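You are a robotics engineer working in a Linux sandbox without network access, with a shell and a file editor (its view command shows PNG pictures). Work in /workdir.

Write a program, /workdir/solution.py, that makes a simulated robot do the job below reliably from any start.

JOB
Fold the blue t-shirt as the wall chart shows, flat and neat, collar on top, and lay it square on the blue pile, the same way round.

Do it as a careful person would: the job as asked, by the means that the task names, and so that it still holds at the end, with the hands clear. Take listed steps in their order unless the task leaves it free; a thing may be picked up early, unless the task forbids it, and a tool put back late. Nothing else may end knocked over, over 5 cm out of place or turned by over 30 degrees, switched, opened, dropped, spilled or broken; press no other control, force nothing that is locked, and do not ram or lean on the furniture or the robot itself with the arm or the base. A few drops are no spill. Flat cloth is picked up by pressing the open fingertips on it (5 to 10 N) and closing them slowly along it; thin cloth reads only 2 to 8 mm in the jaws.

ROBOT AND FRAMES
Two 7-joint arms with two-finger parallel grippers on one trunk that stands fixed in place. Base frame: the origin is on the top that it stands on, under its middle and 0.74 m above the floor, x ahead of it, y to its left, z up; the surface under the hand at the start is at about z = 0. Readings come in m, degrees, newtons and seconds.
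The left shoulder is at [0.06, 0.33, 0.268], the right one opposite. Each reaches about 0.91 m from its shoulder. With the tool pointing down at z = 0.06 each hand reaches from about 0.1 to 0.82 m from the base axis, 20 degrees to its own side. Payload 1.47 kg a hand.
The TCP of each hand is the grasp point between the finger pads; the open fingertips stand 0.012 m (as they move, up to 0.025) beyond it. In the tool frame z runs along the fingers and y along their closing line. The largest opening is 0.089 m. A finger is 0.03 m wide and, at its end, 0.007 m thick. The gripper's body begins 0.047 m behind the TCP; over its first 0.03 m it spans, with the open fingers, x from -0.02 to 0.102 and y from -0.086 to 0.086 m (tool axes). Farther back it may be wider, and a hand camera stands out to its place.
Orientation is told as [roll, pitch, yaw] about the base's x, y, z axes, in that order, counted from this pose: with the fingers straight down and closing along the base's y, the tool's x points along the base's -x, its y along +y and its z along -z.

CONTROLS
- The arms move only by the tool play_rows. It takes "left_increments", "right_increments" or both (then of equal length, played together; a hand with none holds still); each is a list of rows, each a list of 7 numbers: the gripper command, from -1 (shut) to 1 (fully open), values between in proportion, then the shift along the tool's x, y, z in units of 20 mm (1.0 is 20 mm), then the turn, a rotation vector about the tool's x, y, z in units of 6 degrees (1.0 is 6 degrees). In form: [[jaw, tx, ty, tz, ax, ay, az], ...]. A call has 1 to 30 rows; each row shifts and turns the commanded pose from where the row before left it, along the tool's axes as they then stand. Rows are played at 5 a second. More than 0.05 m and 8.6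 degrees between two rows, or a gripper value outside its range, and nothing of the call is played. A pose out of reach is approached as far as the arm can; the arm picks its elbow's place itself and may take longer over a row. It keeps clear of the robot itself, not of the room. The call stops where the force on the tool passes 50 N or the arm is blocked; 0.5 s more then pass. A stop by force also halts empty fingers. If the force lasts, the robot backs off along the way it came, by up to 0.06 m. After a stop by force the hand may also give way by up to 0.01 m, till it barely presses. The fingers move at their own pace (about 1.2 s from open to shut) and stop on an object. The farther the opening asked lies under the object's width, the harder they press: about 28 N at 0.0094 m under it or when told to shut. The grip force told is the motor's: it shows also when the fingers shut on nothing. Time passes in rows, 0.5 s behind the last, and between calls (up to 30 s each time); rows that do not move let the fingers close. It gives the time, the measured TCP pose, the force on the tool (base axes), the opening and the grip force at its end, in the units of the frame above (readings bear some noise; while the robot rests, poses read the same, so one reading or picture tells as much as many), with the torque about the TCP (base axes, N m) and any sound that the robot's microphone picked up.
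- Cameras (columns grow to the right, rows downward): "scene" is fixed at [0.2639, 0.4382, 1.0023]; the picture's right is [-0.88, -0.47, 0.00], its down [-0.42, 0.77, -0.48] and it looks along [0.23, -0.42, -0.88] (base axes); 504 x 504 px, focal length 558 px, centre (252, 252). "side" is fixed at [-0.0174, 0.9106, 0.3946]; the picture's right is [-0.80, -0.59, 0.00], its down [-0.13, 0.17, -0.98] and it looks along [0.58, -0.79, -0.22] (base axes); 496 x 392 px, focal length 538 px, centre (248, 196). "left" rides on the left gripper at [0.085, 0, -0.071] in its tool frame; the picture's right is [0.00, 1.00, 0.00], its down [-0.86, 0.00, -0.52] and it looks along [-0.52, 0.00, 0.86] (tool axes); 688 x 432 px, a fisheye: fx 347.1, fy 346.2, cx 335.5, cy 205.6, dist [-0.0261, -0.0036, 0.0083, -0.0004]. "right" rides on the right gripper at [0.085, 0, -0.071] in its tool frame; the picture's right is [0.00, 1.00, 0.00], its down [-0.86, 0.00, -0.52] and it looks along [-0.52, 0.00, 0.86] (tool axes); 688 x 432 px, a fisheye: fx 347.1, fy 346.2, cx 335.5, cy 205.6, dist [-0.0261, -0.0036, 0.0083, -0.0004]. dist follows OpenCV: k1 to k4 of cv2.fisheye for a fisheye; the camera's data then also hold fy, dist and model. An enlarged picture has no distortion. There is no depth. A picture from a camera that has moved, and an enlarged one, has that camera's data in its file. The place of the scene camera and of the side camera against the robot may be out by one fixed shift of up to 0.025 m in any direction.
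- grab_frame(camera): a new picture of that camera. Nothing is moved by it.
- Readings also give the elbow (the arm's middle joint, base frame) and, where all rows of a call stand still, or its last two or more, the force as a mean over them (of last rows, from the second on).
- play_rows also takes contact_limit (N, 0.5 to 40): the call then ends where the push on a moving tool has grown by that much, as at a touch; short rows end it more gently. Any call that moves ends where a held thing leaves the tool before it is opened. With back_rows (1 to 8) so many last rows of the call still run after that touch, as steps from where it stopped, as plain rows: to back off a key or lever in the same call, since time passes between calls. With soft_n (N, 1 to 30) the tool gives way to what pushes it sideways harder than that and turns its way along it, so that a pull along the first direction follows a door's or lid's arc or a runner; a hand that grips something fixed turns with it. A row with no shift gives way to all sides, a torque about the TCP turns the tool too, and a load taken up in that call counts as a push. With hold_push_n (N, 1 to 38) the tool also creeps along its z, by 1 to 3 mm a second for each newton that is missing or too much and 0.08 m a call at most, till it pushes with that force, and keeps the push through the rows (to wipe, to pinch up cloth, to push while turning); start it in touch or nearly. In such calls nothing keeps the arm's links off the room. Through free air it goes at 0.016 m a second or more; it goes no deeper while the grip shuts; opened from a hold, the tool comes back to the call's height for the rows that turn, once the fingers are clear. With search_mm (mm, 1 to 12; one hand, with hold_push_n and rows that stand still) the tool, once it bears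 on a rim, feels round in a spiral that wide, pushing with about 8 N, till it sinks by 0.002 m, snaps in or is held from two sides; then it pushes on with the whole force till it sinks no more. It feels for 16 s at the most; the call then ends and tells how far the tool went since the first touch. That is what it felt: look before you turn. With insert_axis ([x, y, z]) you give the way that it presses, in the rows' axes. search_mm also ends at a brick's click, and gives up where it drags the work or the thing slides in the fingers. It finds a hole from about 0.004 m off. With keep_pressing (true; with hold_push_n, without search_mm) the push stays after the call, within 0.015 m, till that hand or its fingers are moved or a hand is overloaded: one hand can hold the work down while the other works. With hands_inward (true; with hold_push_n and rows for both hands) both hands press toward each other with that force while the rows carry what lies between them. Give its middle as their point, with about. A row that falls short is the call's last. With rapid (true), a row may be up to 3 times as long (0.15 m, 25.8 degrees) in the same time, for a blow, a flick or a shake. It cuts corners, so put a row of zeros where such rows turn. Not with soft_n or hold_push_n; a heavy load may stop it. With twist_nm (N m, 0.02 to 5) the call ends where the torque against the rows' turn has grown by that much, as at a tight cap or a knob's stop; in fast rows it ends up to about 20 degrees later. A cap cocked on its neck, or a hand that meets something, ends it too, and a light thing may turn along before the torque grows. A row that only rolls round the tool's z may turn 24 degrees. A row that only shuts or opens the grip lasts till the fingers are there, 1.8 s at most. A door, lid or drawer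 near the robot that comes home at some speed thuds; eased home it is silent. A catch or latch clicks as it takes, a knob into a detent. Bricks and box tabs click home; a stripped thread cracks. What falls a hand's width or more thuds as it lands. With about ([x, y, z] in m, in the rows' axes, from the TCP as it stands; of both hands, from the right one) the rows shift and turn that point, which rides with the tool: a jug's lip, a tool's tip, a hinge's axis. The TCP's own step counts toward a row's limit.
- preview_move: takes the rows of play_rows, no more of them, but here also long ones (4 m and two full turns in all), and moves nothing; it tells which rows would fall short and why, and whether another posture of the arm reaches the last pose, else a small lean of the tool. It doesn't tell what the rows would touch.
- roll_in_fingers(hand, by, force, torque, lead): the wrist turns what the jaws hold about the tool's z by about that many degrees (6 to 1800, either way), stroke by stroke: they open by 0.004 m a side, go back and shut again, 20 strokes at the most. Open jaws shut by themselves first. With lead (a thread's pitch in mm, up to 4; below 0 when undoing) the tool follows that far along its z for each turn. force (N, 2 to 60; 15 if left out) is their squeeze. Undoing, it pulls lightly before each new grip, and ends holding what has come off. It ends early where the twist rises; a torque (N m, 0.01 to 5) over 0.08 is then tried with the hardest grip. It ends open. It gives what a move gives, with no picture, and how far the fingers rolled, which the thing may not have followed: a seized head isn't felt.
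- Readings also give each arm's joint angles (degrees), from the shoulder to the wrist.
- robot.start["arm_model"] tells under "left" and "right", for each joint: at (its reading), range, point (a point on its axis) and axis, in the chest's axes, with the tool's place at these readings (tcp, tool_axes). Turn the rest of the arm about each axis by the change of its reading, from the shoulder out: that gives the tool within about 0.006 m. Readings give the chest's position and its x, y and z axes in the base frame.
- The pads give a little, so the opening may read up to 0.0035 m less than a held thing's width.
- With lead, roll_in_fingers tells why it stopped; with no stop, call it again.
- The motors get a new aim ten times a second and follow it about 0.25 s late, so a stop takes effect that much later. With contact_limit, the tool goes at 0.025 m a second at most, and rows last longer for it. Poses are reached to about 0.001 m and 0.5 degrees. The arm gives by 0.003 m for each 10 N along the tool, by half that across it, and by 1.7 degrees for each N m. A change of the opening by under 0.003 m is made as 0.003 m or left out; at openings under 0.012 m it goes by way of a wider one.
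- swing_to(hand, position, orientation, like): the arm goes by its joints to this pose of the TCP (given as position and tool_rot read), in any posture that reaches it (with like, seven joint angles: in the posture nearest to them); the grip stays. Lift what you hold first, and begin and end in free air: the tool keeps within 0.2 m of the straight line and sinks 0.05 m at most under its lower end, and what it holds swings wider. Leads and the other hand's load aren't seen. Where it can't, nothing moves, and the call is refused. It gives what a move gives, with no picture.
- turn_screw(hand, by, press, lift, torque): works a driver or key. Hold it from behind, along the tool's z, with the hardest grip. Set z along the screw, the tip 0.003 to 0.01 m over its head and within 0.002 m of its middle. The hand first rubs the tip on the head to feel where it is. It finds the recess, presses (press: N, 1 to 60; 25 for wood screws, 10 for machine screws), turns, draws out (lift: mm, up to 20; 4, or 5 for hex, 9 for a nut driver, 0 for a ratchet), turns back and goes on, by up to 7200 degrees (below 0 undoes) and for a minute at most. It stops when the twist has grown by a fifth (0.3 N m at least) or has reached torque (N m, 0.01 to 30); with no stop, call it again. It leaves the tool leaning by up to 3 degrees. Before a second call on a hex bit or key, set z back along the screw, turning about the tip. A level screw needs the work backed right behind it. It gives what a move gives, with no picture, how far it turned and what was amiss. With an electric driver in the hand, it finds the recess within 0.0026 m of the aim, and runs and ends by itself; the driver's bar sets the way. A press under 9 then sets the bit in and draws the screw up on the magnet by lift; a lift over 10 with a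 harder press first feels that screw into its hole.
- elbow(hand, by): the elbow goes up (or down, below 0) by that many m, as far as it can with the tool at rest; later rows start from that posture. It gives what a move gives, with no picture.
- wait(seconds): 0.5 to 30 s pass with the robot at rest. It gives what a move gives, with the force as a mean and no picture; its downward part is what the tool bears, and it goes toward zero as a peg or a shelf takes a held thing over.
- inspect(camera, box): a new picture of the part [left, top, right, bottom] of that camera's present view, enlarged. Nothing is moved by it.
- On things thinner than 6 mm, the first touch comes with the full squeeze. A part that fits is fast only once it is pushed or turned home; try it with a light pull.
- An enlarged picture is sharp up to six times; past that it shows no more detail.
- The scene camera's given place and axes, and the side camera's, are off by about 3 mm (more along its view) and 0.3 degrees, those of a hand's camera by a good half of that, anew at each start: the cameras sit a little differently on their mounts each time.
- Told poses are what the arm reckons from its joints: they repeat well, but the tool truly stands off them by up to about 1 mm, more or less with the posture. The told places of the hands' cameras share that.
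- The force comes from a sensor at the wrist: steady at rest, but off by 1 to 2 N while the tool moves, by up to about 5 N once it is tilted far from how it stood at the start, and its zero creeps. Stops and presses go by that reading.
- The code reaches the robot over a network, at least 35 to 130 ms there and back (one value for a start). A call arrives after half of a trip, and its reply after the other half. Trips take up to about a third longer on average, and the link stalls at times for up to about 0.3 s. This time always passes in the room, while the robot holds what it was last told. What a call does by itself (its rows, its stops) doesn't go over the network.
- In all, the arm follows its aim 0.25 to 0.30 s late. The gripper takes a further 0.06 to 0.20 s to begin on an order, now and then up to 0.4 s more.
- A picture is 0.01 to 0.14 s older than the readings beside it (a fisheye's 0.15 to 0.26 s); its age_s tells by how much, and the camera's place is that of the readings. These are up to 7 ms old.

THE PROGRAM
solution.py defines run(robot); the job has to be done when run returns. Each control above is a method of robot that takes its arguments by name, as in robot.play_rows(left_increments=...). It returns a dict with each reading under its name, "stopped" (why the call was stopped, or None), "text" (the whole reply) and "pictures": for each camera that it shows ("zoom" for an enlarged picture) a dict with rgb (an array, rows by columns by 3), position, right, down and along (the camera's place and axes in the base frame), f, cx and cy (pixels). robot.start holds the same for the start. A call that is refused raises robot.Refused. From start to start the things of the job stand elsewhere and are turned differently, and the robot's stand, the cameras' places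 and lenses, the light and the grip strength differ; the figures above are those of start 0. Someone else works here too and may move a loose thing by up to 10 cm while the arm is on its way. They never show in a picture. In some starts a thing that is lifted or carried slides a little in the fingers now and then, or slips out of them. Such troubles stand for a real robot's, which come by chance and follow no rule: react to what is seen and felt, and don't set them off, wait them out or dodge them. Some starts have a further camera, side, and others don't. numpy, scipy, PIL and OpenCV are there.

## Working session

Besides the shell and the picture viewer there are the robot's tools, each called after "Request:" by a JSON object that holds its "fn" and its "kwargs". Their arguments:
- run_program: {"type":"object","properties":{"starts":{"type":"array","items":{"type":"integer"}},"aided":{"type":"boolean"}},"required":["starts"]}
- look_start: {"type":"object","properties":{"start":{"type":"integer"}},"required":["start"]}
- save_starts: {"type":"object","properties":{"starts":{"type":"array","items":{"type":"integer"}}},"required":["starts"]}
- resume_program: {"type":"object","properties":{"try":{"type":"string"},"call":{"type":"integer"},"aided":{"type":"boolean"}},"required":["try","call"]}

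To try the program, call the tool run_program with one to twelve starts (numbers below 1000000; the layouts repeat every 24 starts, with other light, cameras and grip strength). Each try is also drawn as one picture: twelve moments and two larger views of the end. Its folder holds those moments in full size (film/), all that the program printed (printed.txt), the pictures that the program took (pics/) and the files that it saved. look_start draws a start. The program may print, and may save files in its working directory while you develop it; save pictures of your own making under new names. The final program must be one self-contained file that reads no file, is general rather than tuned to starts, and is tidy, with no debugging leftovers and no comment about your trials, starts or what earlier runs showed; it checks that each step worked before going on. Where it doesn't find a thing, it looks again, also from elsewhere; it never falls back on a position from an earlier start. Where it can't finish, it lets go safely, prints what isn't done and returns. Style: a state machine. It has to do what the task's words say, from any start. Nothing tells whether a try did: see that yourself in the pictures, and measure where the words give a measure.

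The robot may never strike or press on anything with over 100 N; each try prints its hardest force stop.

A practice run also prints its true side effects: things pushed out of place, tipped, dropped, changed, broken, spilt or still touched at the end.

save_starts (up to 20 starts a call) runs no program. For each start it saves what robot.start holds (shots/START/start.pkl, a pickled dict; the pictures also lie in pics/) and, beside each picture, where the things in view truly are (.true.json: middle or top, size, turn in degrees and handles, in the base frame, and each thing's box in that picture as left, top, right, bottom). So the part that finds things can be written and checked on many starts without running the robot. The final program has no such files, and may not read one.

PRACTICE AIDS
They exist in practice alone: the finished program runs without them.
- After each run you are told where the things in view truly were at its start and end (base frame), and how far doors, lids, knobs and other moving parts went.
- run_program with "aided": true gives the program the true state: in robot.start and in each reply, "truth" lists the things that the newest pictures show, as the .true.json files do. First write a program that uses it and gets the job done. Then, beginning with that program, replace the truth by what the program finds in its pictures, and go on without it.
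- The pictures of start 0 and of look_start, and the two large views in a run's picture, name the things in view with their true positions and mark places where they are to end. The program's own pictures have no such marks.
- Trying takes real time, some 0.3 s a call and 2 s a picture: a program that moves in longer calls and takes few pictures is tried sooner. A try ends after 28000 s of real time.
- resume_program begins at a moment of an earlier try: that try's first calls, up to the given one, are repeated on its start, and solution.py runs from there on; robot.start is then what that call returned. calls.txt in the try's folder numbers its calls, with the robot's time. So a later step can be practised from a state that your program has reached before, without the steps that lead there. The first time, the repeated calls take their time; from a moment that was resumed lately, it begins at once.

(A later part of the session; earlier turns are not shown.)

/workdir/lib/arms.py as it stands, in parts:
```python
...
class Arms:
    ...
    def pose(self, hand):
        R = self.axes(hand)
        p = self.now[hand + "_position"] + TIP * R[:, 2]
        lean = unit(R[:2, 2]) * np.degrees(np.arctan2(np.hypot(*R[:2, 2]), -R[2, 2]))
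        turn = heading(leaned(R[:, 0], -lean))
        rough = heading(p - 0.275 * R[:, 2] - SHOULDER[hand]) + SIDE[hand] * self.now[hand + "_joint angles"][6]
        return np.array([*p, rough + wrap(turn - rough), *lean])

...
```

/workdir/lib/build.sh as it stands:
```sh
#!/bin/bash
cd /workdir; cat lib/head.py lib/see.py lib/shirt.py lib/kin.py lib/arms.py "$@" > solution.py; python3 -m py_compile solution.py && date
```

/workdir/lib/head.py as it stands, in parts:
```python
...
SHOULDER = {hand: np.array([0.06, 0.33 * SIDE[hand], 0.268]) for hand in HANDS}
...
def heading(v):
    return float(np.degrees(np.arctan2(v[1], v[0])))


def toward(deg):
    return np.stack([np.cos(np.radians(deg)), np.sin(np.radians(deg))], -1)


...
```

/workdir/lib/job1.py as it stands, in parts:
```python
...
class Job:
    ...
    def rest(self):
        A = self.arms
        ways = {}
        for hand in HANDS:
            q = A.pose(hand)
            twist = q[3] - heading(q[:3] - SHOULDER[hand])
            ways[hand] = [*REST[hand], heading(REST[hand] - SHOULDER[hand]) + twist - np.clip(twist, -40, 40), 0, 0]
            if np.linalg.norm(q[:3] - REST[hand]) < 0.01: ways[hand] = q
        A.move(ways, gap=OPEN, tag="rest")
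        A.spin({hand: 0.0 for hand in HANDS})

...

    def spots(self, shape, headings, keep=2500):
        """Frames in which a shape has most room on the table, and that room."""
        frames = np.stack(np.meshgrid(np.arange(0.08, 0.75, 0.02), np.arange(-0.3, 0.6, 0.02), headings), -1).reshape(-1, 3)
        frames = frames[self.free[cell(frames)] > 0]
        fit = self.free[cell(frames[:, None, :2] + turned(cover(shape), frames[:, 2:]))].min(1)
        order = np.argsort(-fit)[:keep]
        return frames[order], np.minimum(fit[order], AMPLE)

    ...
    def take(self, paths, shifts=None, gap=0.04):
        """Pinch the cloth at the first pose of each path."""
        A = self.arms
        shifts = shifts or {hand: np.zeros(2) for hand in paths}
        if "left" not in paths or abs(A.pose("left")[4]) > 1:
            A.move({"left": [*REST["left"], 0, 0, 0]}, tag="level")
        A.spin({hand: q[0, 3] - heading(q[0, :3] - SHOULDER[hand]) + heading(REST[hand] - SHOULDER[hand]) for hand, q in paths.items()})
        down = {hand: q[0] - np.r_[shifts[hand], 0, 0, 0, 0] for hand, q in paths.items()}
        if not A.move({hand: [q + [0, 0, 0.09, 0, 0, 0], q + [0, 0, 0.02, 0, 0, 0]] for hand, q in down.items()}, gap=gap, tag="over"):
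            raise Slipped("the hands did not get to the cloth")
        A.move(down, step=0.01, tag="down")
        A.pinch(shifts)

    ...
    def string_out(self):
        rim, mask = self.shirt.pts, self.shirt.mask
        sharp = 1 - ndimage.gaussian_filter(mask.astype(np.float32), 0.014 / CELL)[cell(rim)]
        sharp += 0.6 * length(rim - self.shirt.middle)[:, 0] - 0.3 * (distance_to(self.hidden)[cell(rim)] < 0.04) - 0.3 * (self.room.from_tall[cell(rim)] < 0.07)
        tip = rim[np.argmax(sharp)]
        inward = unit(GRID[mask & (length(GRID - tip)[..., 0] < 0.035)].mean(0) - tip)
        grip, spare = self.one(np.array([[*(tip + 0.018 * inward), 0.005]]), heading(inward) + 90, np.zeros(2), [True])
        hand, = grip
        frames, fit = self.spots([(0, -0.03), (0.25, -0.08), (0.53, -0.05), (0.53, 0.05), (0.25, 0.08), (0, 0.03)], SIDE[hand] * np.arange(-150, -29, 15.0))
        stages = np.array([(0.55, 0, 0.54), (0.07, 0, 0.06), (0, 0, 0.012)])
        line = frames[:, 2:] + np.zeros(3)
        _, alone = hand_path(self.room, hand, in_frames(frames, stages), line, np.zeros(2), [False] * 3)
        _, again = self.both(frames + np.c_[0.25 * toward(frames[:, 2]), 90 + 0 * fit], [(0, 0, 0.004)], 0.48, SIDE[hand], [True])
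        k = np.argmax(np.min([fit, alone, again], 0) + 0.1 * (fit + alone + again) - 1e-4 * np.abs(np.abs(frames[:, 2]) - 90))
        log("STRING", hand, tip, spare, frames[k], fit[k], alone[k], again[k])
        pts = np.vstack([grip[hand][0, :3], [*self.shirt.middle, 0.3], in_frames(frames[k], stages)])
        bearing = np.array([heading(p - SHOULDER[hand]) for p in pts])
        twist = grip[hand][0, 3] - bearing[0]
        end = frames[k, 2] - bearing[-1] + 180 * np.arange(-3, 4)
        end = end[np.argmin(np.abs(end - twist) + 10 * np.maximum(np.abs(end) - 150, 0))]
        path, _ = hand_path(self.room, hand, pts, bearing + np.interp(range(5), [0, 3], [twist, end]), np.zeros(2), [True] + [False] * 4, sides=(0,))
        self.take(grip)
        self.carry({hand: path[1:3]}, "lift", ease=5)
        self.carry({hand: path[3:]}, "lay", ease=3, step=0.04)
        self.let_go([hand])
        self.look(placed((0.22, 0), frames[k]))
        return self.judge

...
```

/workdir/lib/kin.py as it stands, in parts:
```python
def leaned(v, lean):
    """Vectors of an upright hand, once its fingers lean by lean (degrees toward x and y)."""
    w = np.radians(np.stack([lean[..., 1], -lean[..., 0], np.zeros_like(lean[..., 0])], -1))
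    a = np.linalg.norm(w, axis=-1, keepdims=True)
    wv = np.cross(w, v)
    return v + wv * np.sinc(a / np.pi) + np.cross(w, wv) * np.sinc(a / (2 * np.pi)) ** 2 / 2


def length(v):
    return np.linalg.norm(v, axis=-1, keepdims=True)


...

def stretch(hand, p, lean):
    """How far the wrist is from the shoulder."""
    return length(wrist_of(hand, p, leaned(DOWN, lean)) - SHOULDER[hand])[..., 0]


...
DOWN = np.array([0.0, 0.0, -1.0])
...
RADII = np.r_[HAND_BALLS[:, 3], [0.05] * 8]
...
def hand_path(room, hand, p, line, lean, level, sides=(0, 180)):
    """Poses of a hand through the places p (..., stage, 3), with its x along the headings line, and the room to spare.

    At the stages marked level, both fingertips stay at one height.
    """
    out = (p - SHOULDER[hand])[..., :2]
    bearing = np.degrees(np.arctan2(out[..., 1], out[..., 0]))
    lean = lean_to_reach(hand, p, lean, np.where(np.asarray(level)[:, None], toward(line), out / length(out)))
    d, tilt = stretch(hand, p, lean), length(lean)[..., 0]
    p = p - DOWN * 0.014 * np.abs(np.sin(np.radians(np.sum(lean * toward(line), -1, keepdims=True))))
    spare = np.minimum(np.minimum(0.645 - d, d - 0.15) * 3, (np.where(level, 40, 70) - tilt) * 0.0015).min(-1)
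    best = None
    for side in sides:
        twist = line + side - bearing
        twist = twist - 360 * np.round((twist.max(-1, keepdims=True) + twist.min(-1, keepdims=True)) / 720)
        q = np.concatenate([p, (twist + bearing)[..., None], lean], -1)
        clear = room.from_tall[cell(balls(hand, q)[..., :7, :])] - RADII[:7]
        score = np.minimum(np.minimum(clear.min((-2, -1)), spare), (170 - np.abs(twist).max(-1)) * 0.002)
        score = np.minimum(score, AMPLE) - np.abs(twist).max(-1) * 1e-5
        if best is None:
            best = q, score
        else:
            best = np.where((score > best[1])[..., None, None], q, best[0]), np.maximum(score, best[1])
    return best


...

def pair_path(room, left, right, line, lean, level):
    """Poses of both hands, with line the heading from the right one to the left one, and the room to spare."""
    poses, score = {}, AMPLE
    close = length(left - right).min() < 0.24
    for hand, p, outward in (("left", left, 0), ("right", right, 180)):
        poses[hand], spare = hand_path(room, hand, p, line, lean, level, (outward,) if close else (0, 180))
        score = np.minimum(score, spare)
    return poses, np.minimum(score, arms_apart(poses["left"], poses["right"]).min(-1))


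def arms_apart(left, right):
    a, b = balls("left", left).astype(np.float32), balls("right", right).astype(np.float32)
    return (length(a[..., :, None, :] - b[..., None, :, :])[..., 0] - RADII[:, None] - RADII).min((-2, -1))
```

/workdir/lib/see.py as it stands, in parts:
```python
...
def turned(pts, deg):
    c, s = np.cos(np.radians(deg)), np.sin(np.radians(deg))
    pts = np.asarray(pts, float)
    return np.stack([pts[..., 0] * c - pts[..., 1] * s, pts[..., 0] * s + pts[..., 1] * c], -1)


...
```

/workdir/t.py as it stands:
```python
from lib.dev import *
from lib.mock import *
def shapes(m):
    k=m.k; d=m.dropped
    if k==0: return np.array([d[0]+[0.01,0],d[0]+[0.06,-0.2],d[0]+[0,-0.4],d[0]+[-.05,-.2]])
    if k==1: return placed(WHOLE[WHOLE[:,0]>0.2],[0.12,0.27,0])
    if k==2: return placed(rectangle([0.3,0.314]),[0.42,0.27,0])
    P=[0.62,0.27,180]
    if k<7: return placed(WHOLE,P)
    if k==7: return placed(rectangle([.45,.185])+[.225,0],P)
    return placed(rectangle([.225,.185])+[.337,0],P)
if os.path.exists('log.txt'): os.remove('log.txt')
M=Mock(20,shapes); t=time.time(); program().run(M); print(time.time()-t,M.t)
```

```bash
cd /workdir; python3 - <<'E'
s=open('lib/kin.py').read()
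a=s.index("def pair_path"); b=s.index("def arms_apart")
s=s[:a]+'''def pair_path(room, left, right, line, lean, level):
    """Poses of both hands, with line the heading from the right one to the left one, and the room to spare."""
    best = None
    close = length(left - right).min() < 0.2
    for splay in (0, 14) if close else (0,):
        lefts = [hand_path(room, "left", left, line, lean - splay * toward(line), level, (side,)) for side in (0, 180)]
        rights = [hand_path(room, "right", right, line, lean + splay * toward(line), level, (side,)) for side in (180, 0)]
        for i, j in ((0, 0), (0, 1), (1, 0)) if close else ((0, 0), (0, 1), (1, 0), (1, 1)):
            (l, l_spare), (r, r_spare) = lefts[i], rights[j]
            score = np.minimum(np.minimum(l_spare, r_spare), arms_apart(l, r).min(-1))
            score = np.minimum(score, 0.012) + 0.2 * np.maximum(score - 0.012, 0) - splay * 4e-4
            best = keep_better(best, (l, r, score))
    return {"left": best[0], "right": best[1]}, np.where(best[2] > 0.012, 5 * best[2] - 0.048, best[2])


def keep_better(best, other):
    """Of two sets of paths followed by their scores, the better for each candidate."""
    if best is None:
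        return other
    better = np.asarray(other[-1] > best[-1])
    return *(np.where(better[..., None, None], new, old) for new, old in zip(other[:-1], best[:-1])), np.maximum(other[-1], best[-1])


'''+s[b:]
s=s.replace('''        if best is None:
            best = q, score
        else:
            best = np.where((score > best[1])[..., None, None], q, best[0]), np.maximum(score, best[1])
''','''        best = keep_better(best, (q, score))
''')
s=s.replace('''    return (length(a[..., :, None, :] - b[..., None, :, :])[..., 0] - RADII[:, None] - RADII).min((-2, -1))''',
'''    squares = np.sum(a * a, -1)[..., :, None] + np.sum(b * b, -1)[..., None, :] - 2 * a @ np.swapaxes(b, -1, -2)
    return (np.sqrt(np.abs(squares)) - (RADII[:, None] + RADII).astype(np.float32)).min((-2, -1))''')
open('lib/kin.py','w').write(s)
s=open('lib/job1.py').read()
s=s.replace("- 1e-4 * np.abs(np.abs(frames[:, 2]) - 90))","- 1e-4 * np.abs(np.abs(frames[:, 2]) - 90) - 0.02 * length(frames[:, :2] + 0.25 * toward(frames[:, 2]) - [0.4, 0.15])[:, 0])")
s=s.replace("keep=2500","keep=1500").replace("order = np.argsort(-fit)[:keep]","order = np.argsort(-np.minimum(fit, 0.02) + 0.03 * length(frames[:, :2] + turned(np.mean(shape, 0), frames[:, 2]) - [0.38, 0.1])[:, 0])[:keep]")
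open('lib/job1.py','w').write(s)
E
lib/build.sh lib/job1.py; python3 t.py; grep -v -E '^#|LOOK|JUDGE|side' log.txt | cut -c1-200
```

```text
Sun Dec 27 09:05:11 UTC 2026
J7 left -177 217.99999999999997
J7 left -182 217.99999999999997
J7 left -187 217.99999999999997
J7 left -190 217.99999999999997
J7 left -193 217.99999999999997
J7 left -193 217.99999999999997
J7 left -193 217.99999999999997
J7 right 177 217.99999999999997
J7 right 178 217.99999999999997
J7 right 179 217.99999999999997
J7 right 180 217.99999999999997
J7 right 179 217.99999999999997
J7 right 178 217.99999999999997
J7 right 177 217.99999999999997
J7 right 175 217.99999999999997
J7 left -193 221.39999999999998
J7 left -193 221.39999999999998
J7 left -193 221.39999999999998
J7 left -193 222.59999999999997
J7 left -192 222.59999999999997
J7 left -191 222.59999999999997
J7 left -190 222.59999999999997
J7 left -189 222.59999999999997
J7 left -188 222.59999999999997
J7 left -187 224.39999999999998
J7 left -183 224.39999999999998
J7 left -177 224.39999999999998
4.385543584823608 241.6
{'order': 'sleeve', 'bite': 0.015, 'shift': 1, 'lean': 0, 'wipe': 0, 'hemhands': 2, 'end': 'collar', 'seam': 0.135, 'gap': 0.04}
STRING left [0.299 0.216] 0.044426413739636975 [  0.56   0.52 -90.  ] 0.04 0.03889193208987289 0.03890201123645476
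RELAY spread [0.569 0.494] [0.56  0.145] 0.349 [  0.64   0.32 180.  ] -1 0.04 0.04718403472156538 0.039257298622637216
RELAY shoulders [0.498 0.405] [0.498 0.135] 0.27 [0.22 0.22 0.  ] 1 0.034362797 0.04562474300179728 0.03912294430015932
RELAY hem [0.554 0.412] [0.554 0.13 ] 0.282 [  0.66   0.28 170.  ] -1 0.04 0.0075210623230870036 0.0021621261065863247
MEASURE [0.448 0.182] 0.018797663148319543 [0.448 0.182]
FOLD hem ['left', 'right'] [[0.015, 0.07], [0.015, -0.07]] [[0.415, 0.07], [0.415, -0.07]] 0.010508506339880382
MEASURE [0.224 0.182] 0.018797663148319543 [0.224 0.182]
pile truth [{'name': 'folded blue t-shirt', 'centre': [0.393, -0.13, 0.031], 'size': [0.189, 0.229, 0.021], 'yaw': -59.0, 'tilt': 0, 'foot_top_z': [0.021, 0.042], 'box': [331, 233, 453, 350]}, {'name'
TURN collar [  0.458  -0.076 214.013] -0.006933664606634283
END [{'name': 'blue t-shirt', 'centre': [0.418, 0.215, 0.022], 'corners': [[0.348, 0.316, 0.003], [0.366, 0.121, 0.011], [0.516, 0.16, 0.002], [0.454, 0.338, 0.023]], 'top_z': 0.062, 'own_corners': [[
```

```bash
cd /workdir; python3 - <<'E'
s=open('lib/kin.py').read()
s=s.replace('''    bearing = np.degrees(np.arctan2(out[..., 1], out[..., 0]))
''','')
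s=s.replace('''    best = None
    for side in sides:''','''    bearing = bearing_of(hand, p, lean)
    best = None
    for side in sides:''')
s=s.replace('''def stretch(hand''','''def bearing_of(hand, p, lean):
    """The heading of the arm, from its shoulder to the back of the hand."""
    out = p - 0.275 * leaned(DOWN, lean) - SHOULDER[hand]
    return np.degrees(np.arctan2(out[..., 1], out[..., 0]))


def stretch(hand''')
open('lib/kin.py','w').write(s)
s=open('lib/arms.py').read()
s=s.replace("heading(p - 0.275 * R[:, 2] - SHOULDER[hand])","bearing_of(hand, p, lean)")
open('lib/arms.py','w').write(s)
s=open('lib/job1.py').read()
s=s.replace("q[0, 3] - heading(q[0, :3] - SHOULDER[hand])","q[0, 3] - bearing_of(hand, q[0, :3], q[0, 4:])").replace("twist = q[3] - heading(q[:3] - SHOULDER[hand])","twist = q[3] - bearing_of(hand, q[:3], q[4:])")
open('lib/job1.py','w').write(s)
E
lib/build.sh lib/job1.py; python3 t.py; grep -v -E '^#|LOOK|JUDGE|side|END|truth' log.txt | cut -c1-200
```

```text
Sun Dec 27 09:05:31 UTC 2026
J7 left -188 216.0
J7 left -187 218.2
J7 left -187 218.2
J7 left -188 218.2
J7 left -189 218.2
J7 left -191 218.2
J7 left -193 218.2
J7 left -195 218.2
J7 left -196 218.2
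J7 left -197 218.2
J7 left -197 218.2
J7 left -196 218.2
J7 left -194 218.2
J7 left -193 218.2
J7 left -193 218.2
J7 right 177 218.2
J7 right 178 218.2
J7 right 179 218.2
J7 right 180 218.2
J7 right 179 218.2
J7 right 178 218.2
J7 right 177 218.2
J7 right 175 218.2
J7 left -193 221.6
J7 left -193 221.6
J7 left -193 221.6
J7 left -193 222.79999999999998
J7 left -192 222.79999999999998
J7 left -191 222.79999999999998
J7 left -190 222.79999999999998
J7 left -189 222.79999999999998
J7 left -188 222.79999999999998
J7 left -187 224.6
J7 left -183 224.6
J7 left -177 224.6
4.502689599990845 241.8
{'order': 'sleeve', 'bite': 0.015, 'shift': 1, 'lean': 0, 'wipe': 0, 'hemhands': 2, 'end': 'collar', 'seam': 0.135, 'gap': 0.04}
STRING left [0.299 0.216] 0.044426413739636975 [  0.56   0.52 -90.  ] 0.04 0.03889193208987289 0.03890201123645476
RELAY spread [0.569 0.494] [0.56  0.145] 0.349 [  0.64   0.32 180.  ] -1 0.04 0.04718403472156538 0.039257298622637216
RELAY shoulders [0.498 0.405] [0.498 0.135] 0.27 [0.22 0.22 0.  ] 1 0.034362797 0.04562474300179728 0.03912294430015932
RELAY hem [0.554 0.412] [0.554 0.13 ] 0.282 [  0.66   0.28 170.  ] -1 0.04 0.0075210623230870036 0.0021621261065863247
MEASURE [0.448 0.182] 0.018797663148319543 [0.448 0.182]
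FOLD hem ['left', 'right'] [[0.015, 0.07], [0.015, -0.07]] [[0.415, 0.07], [0.415, -0.07]] 0.010498569907110549
MEASURE [0.224 0.182] 0.018797663148319543 [0.224 0.182]
TURN collar [  0.458  -0.076 214.013] -0.007456547959177918
```

```bash
cd /workdir; grep -A9 TURN log.txt | cut -c1-170
```

```text
TURN collar [  0.458  -0.076 214.013] -0.007456547959177918
#150 [4s t=216.0] level  | l [0.27 0.24 0.38] [0 0 0] F[0, 0, 0] w88.8 | r [ 0.3  -0.24  0.38] [21  0  0] F[0, 0, 0] w88.8
#151 [4s t=218.2] spin  | l [0.27 0.24 0.38] [-169    0    0] F[0, 0, 0] w88.8 | r [ 0.3  -0.24  0.38] [-145    0    0] F[0, 0, 0] w88.8
#152 [4s t=221.6] over  | l [0.171 0.338 0.037] [-90   0 -44] F[0, 0, 0] w50.0 | r [0.171 0.202 0.027] [-90   0   0] F[0, 0, 0] w50.0
#153 [4s t=222.8] down  | l [0.171 0.338 0.017] [-90   0 -44] F[0, 0, 0] w50.0 | r [0.171 0.202 0.007] [-90   0   0] F[0, 0, 0] w50.0
#154 [4s t=224.6] pinch  | l [0.196 0.338 0.017] [-90   0 -44] F[0, 0, 0] w3.0 | r [0.196 0.202 0.007] [-90   0   0] F[0, 0, 0] w3.0
#155 [4s t=230.0] lift  | l [ 0.23  -0.148  0.259] [-56   0   0] F[0, 0, 0] w3.0 | r [ 0.306 -0.26   0.259] [-56   0   0] F[0, 0, 0] w3.0
#156 [4s t=233.0] lay  | l [ 0.42  -0.02   0.058] [-56   0   0] F[0, 0, 0] w3.0 | r [ 0.496 -0.132  0.058] [-56   0   0] F[0, 0, 0] w3.0
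#158 [4s t=233.8] open  | l [ 0.42  -0.02   0.058] [-56   0   0] F[0, 0, 0] w30.0 | r [ 0.496 -0.132  0.058] [-56   0   0] F[0, 0, 0] w30.0
#160 [4s t=235.2] away  | l [ 0.42  -0.02   0.148] [-56   0   0] F[0, 0, 0] w30.0 | r [ 0.496 -0.132  0.148] [-56   0   0] F[0, 0, 0] w30.0
```

Request:
{"fn": "run_program", "kwargs": {"starts": [3,5,7,9,12,13,14,17,18,23], "aided": true}}

```text
start 3: the program ran to its end; ended at 167 s after 89 calls; force stops 0; side effects: none; picture: runs/008_start3/film.png
truly, at the start (base frame, m): blue t-shirt middle [0.43, 0.158, 0.022], its own corners (two of the hem, then the upper outer ends) [[0.42, 0.188, 0.001], [0.405, 0.162, 0.002], [0.466, 0.112, 0.001], [0.342, 0.159, 0.006]], the middle of its top edge [0.507, 0.183, 0.012], 24% lying open; folded blue t-shirt middle [0.306, -0.183, 0.031], turned -61.0 degrees; folded blue t-shirt middle [0.312, -0.178, 0.01], turned -64.0 degrees; star paperweight middle [0.255, 0.421, 0.008], turned -82.0 degrees; teal mailer right lid wing middle [0.313, 0.632, 0.002], turned to 0.0 degrees (shut 90.0, open 0.0); mailer leaflet middle [0.607, 0.746, 0.133], turned -90.0 degrees; heart paperweight middle [0.163, 0.421, 0.008], turned -100.0 degrees; teal mailer tuck flap middle [0.405, 0.746, 0.002], turned to -0.0 degrees (shut 90.0, open 0.0); teal mailer right back ear middle [0.215, 0.623, 0.002], turned to 0.0 degrees (shut 90.0, open 0.0)
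truly, at the end (base frame, m): blue t-shirt middle [0.374, 0.147, 0.005], its own corners (two of the hem, then the upper outer ends) [[0.637, 0.196, 0.009], [0.52, -0.035, 0.002], [0.208, -0.031, 0.01], [0.331, 0.351, 0.001]], the middle of its top edge [0.188, 0.213, 0.002], 88% lying open; folded blue t-shirt middle [0.306, -0.183, 0.031], turned -61.0 degrees; folded blue t-shirt middle [0.312, -0.178, 0.01], turned -64.0 degrees; large hour marker middle [0.308, -0.422, 0.012], turned -90.0 degrees; small hour marker middle [0.263, -0.422, 0.012], turned -90.0 degrees; small hour marker middle [0.353, -0.422, 0.012], turned -90.0 degrees
truly, parts that move: teal mailer right lid wing turns from 90 (shut) to 0 (open) degrees: 0 at the start, 0 to 0 on the way, 0 at the end; teal mailer tuck flap turns from 90 (shut) to 0 (open) degrees: -0 at the start, -0 to -0 on the way, -0 at the end; teal mailer right back ear turns from 90 (shut) to 0 (open) degrees: 0 at the start, 0 to 0 on the way, 0 at the end; teal mailer right inner wall turns from 90 (shut) to 0 (open) degrees: 0 at the start, 0 to 0 on the way, 0 at the end; teal mailer lid turns from 90 (shut) to 0 (open) degrees: -0 at the start, -0 to -0 on the way, -0 at the end; teal mailer right wall top turns from 90 (shut) to 0 (open) degrees: 0 at the start, 0 to 0 on the way, 0 at the end; teal mailer right outer wall turns from 90 (shut) to 0 (open) degrees: -0 at the start, -0 to -0 on the way, -0 at the end; teal mailer back wall turns from 90 (shut) to 0 (open) degrees: -0 at the start, -0 to -0 on the way, -0 at the end

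start 5: the program ran to its end; ended at 159 s after 84 calls; force stops 1, the hardest at 57 N; side effects: none; picture: runs/008_start5/film.png
truly, at the start (base frame, m): blue t-shirt middle [0.425, 0.044, 0.022], its own corners (two of the hem, then the upper outer ends) [[0.423, 0.075, 0.001], [0.402, 0.054, 0.002], [0.448, -0.009, 0.001], [0.34, 0.068, 0.006]], the middle of its top edge [0.506, 0.048, 0.012], 24% lying open; folded blue t-shirt middle [0.368, -0.229, 0.031], turned -78.0 degrees; folded blue t-shirt middle [0.379, -0.217, 0.01], turned -80.0 degrees; star paperweight middle [0.205, 0.421, 0.008], turned -82.0 degrees
truly, at the end (base frame, m): blue t-shirt middle [0.3, 0.021, 0.024], its own corners (two of the hem, then the upper outer ends) [[0.27, 0.099, 0.008], [0.285, 0.103, 0.002], [0.305, -0.138, 0.014], [0.271, 0.129, 0.001]], the middle of its top edge [0.346, -0.001, 0.027], 24% lying open; folded blue t-shirt middle [0.368, -0.229, 0.031], turned -78.0 degrees; folded blue t-shirt middle [0.379, -0.217, 0.01], turned -80.0 degrees; small hour marker middle [0.303, -0.421, 0.012], turned -90.0 degrees; large hour marker middle [0.258, -0.421, 0.012], turned -90.0 degrees; small hour marker middle [0.213, -0.421, 0.012], turned -90.0 degrees
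truly, parts that move: teal mailer right lid wing turns from 90 (shut) to 0 (open) degrees: 0 at the start, 0 to 0 on the way, 0 at the end; teal mailer right back ear turns from 90 (shut) to 0 (open) degrees: 0 at the start, 0 to 0 on the way, 0 at the end; teal mailer tuck flap turns from 90 (shut) to 0 (open) degrees: -0 at the start, -0 to -0 on the way, -0 at the end; teal mailer lid turns from 90 (shut) to 0 (open) degrees: -0 at the start, -0 to -0 on the way, -0 at the end; teal mailer right inner wall turns from 90 (shut) to 0 (open) degrees: 0 at the start, 0 to 0 on the way, 0 at the end; teal mailer right wall top turns from 90 (shut) to 0 (open) degrees: 0 at the start, 0 to 0 on the way, 0 at the end; teal mailer right outer wall turns from 90 (shut) to 0 (open) degrees: -0 at the start, -0 to -0 on the way, -0 at the end; teal mailer back wall turns from 90 (shut) to 0 (open) degrees: -0 at the start, -0 to -0 on the way, -0 at the end

start 7: the program ran to its end; ended at 171 s after 89 calls; force stops 0; side effects: none; picture: runs/008_start7/film.png
truly, at the start (base frame, m): blue t-shirt middle [0.415, 0.044, 0.022], its own corners (two of the hem, then the upper outer ends) [[0.423, 0.075, 0.001], [0.396, 0.061, 0.002], [0.421, -0.013, 0.001], [0.342, 0.093, 0.006]], the middle of its top edge [0.494, 0.024, 0.012], 24% lying open; star paperweight middle [0.255, 0.421, 0.008], turned -82.0 degrees; folded blue t-shirt middle [0.314, -0.188, 0.031], turned -102.0 degrees; folded blue t-shirt middle [0.324, -0.189, 0.01], turned -105.0 degrees; heart paperweight middle [0.163, 0.421, 0.008], turned -100.0 degrees; teal mailer right lid wing middle [0.313, 0.632, 0.002], turned to 0.0 degrees (shut 90.0, open 0.0); teal mailer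 right back ear middle [0.215, 0.623, 0.002], turned to 0.0 degrees (shut 90.0, open 0.0); teal mailer right inner wall middle [0.118, 0.532, 0.002], turned to 0.0 degrees (shut 90.0, open 0.0)
truly, at the end (base frame, m): blue t-shirt middle [0.465, 0.238, 0.012], its own corners (two of the hem, then the upper outer ends) [[0.232, 0.337, 0.025], [0.383, 0.094, 0.002], [0.692, 0.245, 0.018], [0.514, 0.235, 0.044]], the middle of its top edge [0.555, 0.116, 0.012], 45% lying open; folded blue t-shirt middle [0.314, -0.188, 0.031], turned -102.0 degrees; folded blue t-shirt middle [0.324, -0.189, 0.01], turned -105.0 degrees; large hour marker middle [0.308, -0.422, 0.012], turned -90.0 degrees; small hour marker middle [0.263, -0.422, 0.012], turned -90.0 degrees; small hour marker middle [0.353, -0.422, 0.012], turned -90.0 degrees
truly, parts that move: teal mailer right lid wing turns from 90 (shut) to 0 (open) degrees: 0 at the start, 0 to 0 on the way, 0 at the end; teal mailer right back ear turns from 90 (shut) to 0 (open) degrees: 0 at the start, 0 to 0 on the way, 0 at the end; teal mailer right inner wall turns from 90 (shut) to 0 (open) degrees: 0 at the start, 0 to 0 on the way, 0 at the end; teal mailer tuck flap turns from 90 (shut) to 0 (open) degrees: -0 at the start, -0 to -0 on the way, -0 at the end; teal mailer lid turns from 90 (shut) to 0 (open) degrees: -0 at the start, -0 to -0 on the way, -0 at the end; teal mailer right wall top turns from 90 (shut) to 0 (open) degrees: 0 at the start, 0 to 0 on the way, 0 at the end; teal mailer right outer wall turns from 90 (shut) to 0 (open) degrees: -0 at the start, -0 to -0 on the way, -0 at the end; teal mailer back wall turns from 90 (shut) to 0 (open) degrees: -0 at the start, -0 to -0 on the way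, -0 at the end

start 9: the program ran to its end; ended at 173 s after 90 calls; force stops 0; side effects: none; picture: runs/008_start9/film.png
truly, at the start (base frame, m): blue t-shirt middle [0.415, 0.069, 0.022], its own corners (two of the hem, then the upper outer ends) [[0.409, 0.1, 0.001], [0.39, 0.076, 0.002], [0.443, 0.019, 0.001], [0.327, 0.083, 0.006]], the middle of its top edge [0.494, 0.083, 0.012], 25% lying open; star paperweight middle [0.255, 0.421, 0.008], turned -82.0 degrees; heart paperweight middle [0.163, 0.421, 0.008], turned -100.0 degrees; folded blue t-shirt middle [0.352, -0.251, 0.031], turned -68.0 degrees; folded blue t-shirt middle [0.36, -0.243, 0.01], turned -71.0 degrees; teal mailer right lid wing middle [0.313, 0.632, 0.002], turned to 0.0 degrees (shut 90.0, open 0.0)
truly, at the end (base frame, m): blue t-shirt middle [0.291, 0.118, 0.008], its own corners (two of the hem, then the upper outer ends) [[0.22, 0.36, 0.023], [0.402, 0.164, 0.014], [0.199, -0.131, 0.018], [0.471, 0.228, 0.009]], the middle of its top edge [0.376, -0.012, 0.002], 58% lying open; folded blue t-shirt middle [0.352, -0.251, 0.031], turned -68.0 degrees; folded blue t-shirt middle [0.36, -0.243, 0.01], turned -71.0 degrees; large hour marker middle [0.308, -0.422, 0.012], turned -90.0 degrees; small hour marker middle [0.263, -0.422, 0.012], turned -90.0 degrees; small hour marker middle [0.353, -0.422, 0.012], turned -90.0 degrees
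truly, parts that move: teal mailer right lid wing turns from 90 (shut) to 0 (open) degrees: 0 at the start, 0 to 0 on the way, 0 at the end; teal mailer right back ear turns from 90 (shut) to 0 (open) degrees: 0 at the start, 0 to 0 on the way, 0 at the end; teal mailer tuck flap turns from 90 (shut) to 0 (open) degrees: -0 at the start, -0 to -0 on the way, -0 at the end; teal mailer lid turns from 90 (shut) to 0 (open) degrees: -0 at the start, -0 to -0 on the way, -0 at the end; teal mailer right inner wall turns from 90 (shut) to 0 (open) degrees: 0 at the start, 0 to 0 on the way, 0 at the end; teal mailer right wall top turns from 90 (shut) to 0 (open) degrees: 0 at the start, 0 to 0 on the way, 0 at the end; teal mailer right outer wall turns from 90 (shut) to 0 (open) degrees: -0 at the start, -0 to -0 on the way, -0 at the end; teal mailer back wall turns from 90 (shut) to 0 (open) degrees: -0 at the start, -0 to -0 on the way, -0 at the end

start 12: the program ran to its end; ended at 176 s after 91 calls; force stops 0; side effects: none; picture: runs/008_start12/film.png
truly, at the start (base frame, m): blue t-shirt middle [0.391, 0.065, 0.022], its own corners (two of the hem, then the upper outer ends) [[0.382, 0.095, 0.001], [0.366, 0.07, 0.002], [0.423, 0.017, 0.001], [0.302, 0.072, 0.006]], the middle of its top edge [0.469, 0.085, 0.012], 25% lying open; folded blue t-shirt middle [0.285, -0.182, 0.031], turned -95.0 degrees; folded blue t-shirt middle [0.295, -0.184, 0.01], turned -98.0 degrees; star paperweight middle [0.205, 0.421, 0.008], turned -82.0 degrees; heart paperweight middle [0.113, 0.421, 0.008], turned -100.0 degrees; teal mailer right lid wing middle [0.263, 0.632, 0.002], turned to 0.0 degrees (shut 90.0, open 0.0)
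truly, at the end (base frame, m): blue t-shirt middle [0.429, 0.235, 0.008], its own corners (two of the hem, then the upper outer ends) [[0.204, 0.112, 0.002], [0.401, 0.084, 0.002], [0.599, 0.257, 0.001], [0.362, 0.333, 0.01]], the middle of its top edge [0.508, 0.419, 0.021], 75% lying open; folded blue t-shirt middle [0.285, -0.182, 0.031], turned -95.0 degrees; folded blue t-shirt middle [0.295, -0.184, 0.01], turned -98.0 degrees; small hour marker middle [0.303, -0.422, 0.012], turned -90.0 degrees; large hour marker middle [0.258, -0.422, 0.012], turned -90.0 degrees; small hour marker middle [0.213, -0.422, 0.012], turned -90.0 degrees
truly, parts that move: teal mailer right lid wing turns from 90 (shut) to 0 (open) degrees: 0 at the start, 0 to 0 on the way, 0 at the end; teal mailer right back ear turns from 90 (shut) to 0 (open) degrees: 0 at the start, 0 to 0 on the way, 0 at the end; teal mailer right inner wall turns from 90 (shut) to 0 (open) degrees: 0 at the start, 0 to 0 on the way, 0 at the end; teal mailer tuck flap turns from 90 (shut) to 0 (open) degrees: -0 at the start, -0 to -0 on the way, -0 at the end; teal mailer lid turns from 90 (shut) to 0 (open) degrees: -0 at the start, -0 to -0 on the way, -0 at the end; teal mailer right outer wall turns from 90 (shut) to 0 (open) degrees: -0 at the start, -0 to -0 on the way, -0 at the end; teal mailer back wall turns from 90 (shut) to 0 (open) degrees: -0 at the start, -0 to -0 on the way, -0 at the end; teal mailer left lid wing turns from 90 (shut) to 0 (open) degrees: 0 at the start, 0 to 0 on the way, 0 at the end

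start 13: the program ran to its end; ended at 157 s after 90 calls; force stops 0; side effects: none; picture: runs/008_start13/film.png
truly, at the start (base frame, m): blue t-shirt middle [0.408, 0.038, 0.022], its own corners (two of the hem, then the upper outer ends) [[0.407, 0.069, 0.001], [0.385, 0.049, 0.002], [0.428, -0.016, 0.001], [0.324, 0.065, 0.006]], the middle of its top edge [0.489, 0.039, 0.012], 24% lying open; folded blue t-shirt middle [0.275, -0.232, 0.031], turned -120.0 degrees; folded blue t-shirt middle [0.283, -0.229, 0.01], turned -123.0 degrees; star paperweight middle [0.255, 0.421, 0.008], turned -82.0 degrees; small hour marker middle [0.353, -0.422, 0.012], turned -90.0 degrees; large hour marker middle [0.308, -0.422, 0.012], turned -90.0 degrees; heart paperweight middle [0.163, 0.421, 0.008], turned -100.0 degrees; minute hand middle [0.446, -0.426, 0.004], turned -82.0 degrees; small hour marker middle [0.263, -0.422, 0.012], turned -90.0 degrees
truly, at the end (base frame, m): blue t-shirt middle [0.44, 0.193, 0.007], its own corners (two of the hem, then the upper outer ends) [[0.364, 0.164, 0.002], [0.228, 0.334, 0.016], [0.299, 0.006, 0.011], [0.679, 0.265, 0.007]], the middle of its top edge [0.554, 0.055, 0.002], 71% lying open; folded blue t-shirt middle [0.275, -0.232, 0.031], turned -120.0 degrees; folded blue t-shirt middle [0.283, -0.229, 0.01], turned -123.0 degrees; large hour marker middle [0.308, -0.422, 0.012], turned -90.0 degrees; small hour marker middle [0.263, -0.422, 0.012], turned -90.0 degrees; small hour marker middle [0.353, -0.422, 0.012], turned -90.0 degrees
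truly, parts that move: teal mailer right lid wing turns from 90 (shut) to 0 (open) degrees: 0 at the start, 0 to 0 on the way, 0 at the end; teal mailer right back ear turns from 90 (shut) to 0 (open) degrees: 0 at the start, 0 to 0 on the way, 0 at the end; teal mailer right inner wall turns from 90 (shut) to 0 (open) degrees: 0 at the start, 0 to 0 on the way, 0 at the end; teal mailer tuck flap turns from 90 (shut) to 0 (open) degrees: -0 at the start, -0 to -0 on the way, -0 at the end; teal mailer right wall top turns from 90 (shut) to 0 (open) degrees: 0 at the start, 0 to 0 on the way, 0 at the end; teal mailer lid turns from 90 (shut) to 0 (open) degrees: -0 at the start, -0 to -0 on the way, -0 at the end; teal mailer right outer wall turns from 90 (shut) to 0 (open) degrees: -0 at the start, -0 to -0 on the way, -0 at the end; teal mailer back wall turns from 90 (shut) to 0 (open) degrees: -0 at the start, -0 to -0 on the way, -0 at the end

start 14: the program ran to its end; ended at 155 s after 82 calls; force stops 0; side effects: none; picture: runs/008_start14/film.png
truly, at the start (base frame, m): blue t-shirt middle [0.479, 0.136, 0.022], its own corners (two of the hem, then the upper outer ends) [[0.47, 0.166, 0.001], [0.454, 0.14, 0.002], [0.513, 0.089, 0.001], [0.39, 0.14, 0.006]], the middle of its top edge [0.557, 0.158, 0.012], 24% lying open; star paperweight middle [0.255, 0.421, 0.008], turned -82.0 degrees; folded blue t-shirt middle [0.317, -0.242, 0.031], turned -100.0 degrees; heart paperweight middle [0.163, 0.421, 0.008], turned -100.0 degrees; folded blue t-shirt middle [0.327, -0.244, 0.01], turned -103.0 degrees
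truly, at the end (base frame, m): blue t-shirt middle [0.402, 0.249, 0.014], its own corners (two of the hem, then the upper outer ends) [[0.377, -0.001, 0.012], [0.42, 0.146, 0.002], [0.455, 0.401, 0.001], [0.442, 0.193, 0.012]], the middle of its top edge [0.433, 0.435, 0.014], 37% lying open; folded blue t-shirt middle [0.317, -0.242, 0.031], turned -100.0 degrees; folded blue t-shirt middle [0.327, -0.244, 0.01], turned -103.0 degrees; large hour marker middle [0.308, -0.422, 0.012], turned -90.0 degrees; small hour marker middle [0.263, -0.422, 0.012], turned -90.0 degrees; small hour marker middle [0.353, -0.422, 0.012], turned -90.0 degrees
truly, parts that move: teal mailer right lid wing turns from 90 (shut) to 0 (open) degrees: 0 at the start, 0 to 0 on the way, 0 at the end; teal mailer right back ear turns from 90 (shut) to 0 (open) degrees: 0 at the start, 0 to 0 on the way, 0 at the end; teal mailer right inner wall turns from 90 (shut) to 0 (open) degrees: 0 at the start, 0 to 0 on the way, 0 at the end; teal mailer tuck flap turns from 90 (shut) to 0 (open) degrees: -0 at the start, -0 to -0 on the way, -0 at the end; teal mailer right wall top turns from 90 (shut) to 0 (open) degrees: 0 at the start, 0 to 0 on the way, 0 at the end; teal mailer lid turns from 90 (shut) to 0 (open) degrees: -0 at the start, -0 to -0 on the way, -0 at the end; teal mailer right outer wall turns from 90 (shut) to 0 (open) degrees: -0 at the start, -0 to -0 on the way, -0 at the end; teal mailer back wall turns from 90 (shut) to 0 (open) degrees: -0 at the start, -0 to -0 on the way, -0 at the end

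start 17: the program ran to its end; ended at 164 s after 87 calls; force stops 0; side effects: none; picture: runs/008_start17/film.png
truly, at the start (base frame, m): blue t-shirt middle [0.374, 0.101, 0.022], its own corners (two of the hem, then the upper outer ends) [[0.38, 0.132, 0.001], [0.354, 0.117, 0.002], [0.383, 0.044, 0.001], [0.298, 0.146, 0.006]], the middle of its top edge [0.453, 0.085, 0.012], 24% lying open; folded blue t-shirt middle [0.436, -0.186, 0.031], turned -99.0 degrees; folded blue t-shirt middle [0.446, -0.188, 0.01], turned -102.0 degrees; star paperweight middle [0.205, 0.421, 0.008], turned -82.0 degrees; heart paperweight middle [0.113, 0.421, 0.008], turned -100.0 degrees; minute hand middle [0.396, -0.426, 0.004], turned -82.0 degrees
truly, at the end (base frame, m): blue t-shirt middle [0.426, 0.247, 0.012], its own corners (two of the hem, then the upper outer ends) [[0.554, 0.329, 0.002], [0.361, 0.499, 0.011], [0.488, 0.213, 0.011], [0.54, 0.103, 0.002]], the middle of its top edge [0.417, 0.068, 0.017], 46% lying open; folded blue t-shirt middle [0.436, -0.186, 0.031], turned -99.0 degrees; folded blue t-shirt middle [0.446, -0.188, 0.01], turned -102.0 degrees; small hour marker middle [0.303, -0.421, 0.012], turned -90.0 degrees; large hour marker middle [0.258, -0.421, 0.012], turned -90.0 degrees; small hour marker middle [0.213, -0.421, 0.012], turned -90.0 degrees
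truly, parts that move: teal mailer right lid wing turns from 90 (shut) to 0 (open) degrees: 0 at the start, 0 to 0 on the way, 0 at the end; teal mailer right back ear turns from 90 (shut) to 0 (open) degrees: 0 at the start, 0 to 0 on the way, 0 at the end; teal mailer tuck flap turns from 90 (shut) to 0 (open) degrees: -0 at the start, -0 to -0 on the way, -0 at the end; teal mailer lid turns from 90 (shut) to 0 (open) degrees: -0 at the start, -0 to -0 on the way, -0 at the end; teal mailer right inner wall turns from 90 (shut) to 0 (open) degrees: 0 at the start, 0 to 0 on the way, 0 at the end; teal mailer right outer wall turns from 90 (shut) to 0 (open) degrees: -0 at the start, -0 to -0 on the way, -0 at the end; teal mailer back wall turns from 90 (shut) to 0 (open) degrees: -0 at the start, -0 to -0 on the way, -0 at the end; teal mailer left lid wing turns from 90 (shut) to 0 (open) degrees: 0 at the start, 0 to 0 on the way, 0 at the end

start 18: the program ran to its end; ended at 156 s after 87 calls; force stops 0; side effects: none; picture: runs/008_start18/film.png
truly, at the start (base frame, m): blue t-shirt middle [0.477, 0.055, 0.022], its own corners (two of the hem, then the upper outer ends) [[0.468, 0.085, 0.001], [0.452, 0.06, 0.002], [0.509, 0.007, 0.001], [0.388, 0.062, 0.006]], the middle of its top edge [0.555, 0.075, 0.012], 25% lying open; star paperweight middle [0.255, 0.421, 0.008], turned -82.0 degrees; folded blue t-shirt middle [0.273, -0.269, 0.031], turned -84.0 degrees; folded blue t-shirt middle [0.285, -0.26, 0.01], turned -87.0 degrees; heart paperweight middle [0.163, 0.421, 0.008], turned -100.0 degrees; teal mailer right lid wing middle [0.313, 0.632, 0.002], turned to 0.0 degrees (shut 90.0, open 0.0); minute hand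 middle [0.446, -0.426, 0.004], turned -82.0 degrees; small hour marker middle [0.353, -0.422, 0.012], turned -90.0 degrees
truly, at the end (base frame, m): blue t-shirt middle [0.419, 0.169, 0.005], its own corners (two of the hem, then the upper outer ends) [[0.519, -0.075, 0.006], [0.684, 0.186, 0.008], [0.432, 0.349, 0.001], [0.261, 0.064, 0.001]], the middle of its top edge [0.249, 0.271, 0.002], 94% lying open; folded blue t-shirt middle [0.273, -0.269, 0.031], turned -84.0 degrees; folded blue t-shirt middle [0.285, -0.26, 0.01], turned -87.0 degrees; large hour marker middle [0.308, -0.422, 0.012], turned -90.0 degrees; small hour marker middle [0.263, -0.422, 0.012], turned -90.0 degrees; small hour marker middle [0.353, -0.422, 0.012], turned -90.0 degrees
truly, parts that move: teal mailer right lid wing turns from 90 (shut) to 0 (open) degrees: 0 at the start, 0 to 0 on the way, 0 at the end; teal mailer right back ear turns from 90 (shut) to 0 (open) degrees: 0 at the start, 0 to 0 on the way, 0 at the end; teal mailer right inner wall turns from 90 (shut) to 0 (open) degrees: 0 at the start, 0 to 0 on the way, 0 at the end; teal mailer right wall top turns from 90 (shut) to 0 (open) degrees: 0 at the start, 0 to 0 on the way, 0 at the end; teal mailer tuck flap turns from 90 (shut) to 0 (open) degrees: -0 at the start, -0 to -0 on the way, -0 at the end; teal mailer lid turns from 90 (shut) to 0 (open) degrees: -0 at the start, -0 to -0 on the way, -0 at the end; teal mailer right outer wall turns from 90 (shut) to 0 (open) degrees: -0 at the start, -0 to -0 on the way, -0 at the end; teal mailer back wall turns from 90 (shut) to 0 (open) degrees: -0 at the start, -0 to -0 on the way, -0 at the end

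start 23: the program ran to its end; ended at 158 s after 87 calls; force stops 1, the hardest at 53 N; side effects: none; picture: runs/008_start23/film.png
truly, at the start (base frame, m): blue t-shirt middle [0.318, 0.134, 0.022], its own corners (two of the hem, then the upper outer ends) [[0.324, 0.165, 0.001], [0.298, 0.15, 0.002], [0.325, 0.077, 0.001], [0.243, 0.181, 0.006]], the middle of its top edge [0.397, 0.116, 0.012], 25% lying open; folded blue t-shirt middle [0.314, -0.238, 0.031], turned -112.0 degrees; folded blue t-shirt middle [0.323, -0.234, 0.01], turned -115.0 degrees; star paperweight middle [0.155, 0.421, 0.008], turned -82.0 degrees
truly, at the end (base frame, m): blue t-shirt middle [0.259, 0.159, 0.009], its own corners (two of the hem, then the upper outer ends) [[0.346, 0.107, 0.015], [0.143, -0.058, 0.024], [0.464, 0.056, 0.011], [0.13, 0.38, 0.025]], the middle of its top edge [0.35, 0.291, 0.002], 62% lying open; star paperweight middle [0.155, 0.421, 0.008], turned -82.0 degrees; heart paperweight middle [0.063, 0.421, 0.008], turned -100.0 degrees; teal mailer right inner wall middle [0.018, 0.532, 0.002], turned to 0.0 degrees (shut 90.0, open 0.0); boxed key chain middle [-0.047, 0.421, 0.008], turned -86.0 degrees; folded blue t-shirt middle [0.314, -0.238, 0.031], turned -112.0 degrees; folded blue t-shirt middle [0.323, -0.234, 0.01], turned -115.0 degrees; teal mailer right wall top middle [0.018, 0.571, 0.002], turned to 0.0 degrees (shut 90.0, open 0.0); teal mailer right back ear middle [0.115, 0.623, 0.002], turned to 0.0 degrees (shut 90.0, open 0.0); teal mailer right outer wall middle [0.018, 0.611, 0.002], turned to -0.0 degrees (shut 90.0, open 0.0); small hour marker middle [0.163, -0.422, 0.012], turned -90.0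 degrees; large hour marker middle [0.208, -0.422, 0.012], turned -90.0 degrees; small hour marker middle [0.253, -0.422, 0.012], turned -90.0 degrees; teal mailer lid middle [0.212, 0.746, 0.002], turned to -0.0 degrees (shut 90.0, open 0.0); teal mailer back wall middle [0.116, 0.746, 0.002], turned to -0.0 degrees (shut 90.0, open 0.0); teal mailer tuck flap middle [0.305, 0.746, 0.002], turned to -0.0 degrees (shut 90.0, open 0.0)
truly, parts that move: teal mailer right lid wing turns from 90 (shut) to 0 (open) degrees: 0 at the start, 0 to 0 on the way, 0 at the end; teal mailer tuck flap turns from 90 (shut) to 0 (open) degrees: -0 at the start, -0 to -0 on the way, -0 at the end; teal mailer right back ear turns from 90 (shut) to 0 (open) degrees: 0 at the start, 0 to 0 on the way, 0 at the end; teal mailer lid turns from 90 (shut) to 0 (open) degrees: -0 at the start, -0 to -0 on the way, -0 at the end; teal mailer right inner wall turns from 90 (shut) to 0 (open) degrees: 0 at the start, 0 to 0 on the way, 0 at the end; teal mailer right wall top turns from 90 (shut) to 0 (open) degrees: 0 at the start, 0 to 0 on the way, 0 at the end; teal mailer back wall turns from 90 (shut) to 0 (open) degrees: -0 at the start, -0 to -0 on the way, -0 at the end; teal mailer right outer wall turns from 90 (shut) to 0 (open) degrees: -0 at the start, -0 to -0 on the way, -0 at the end
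```

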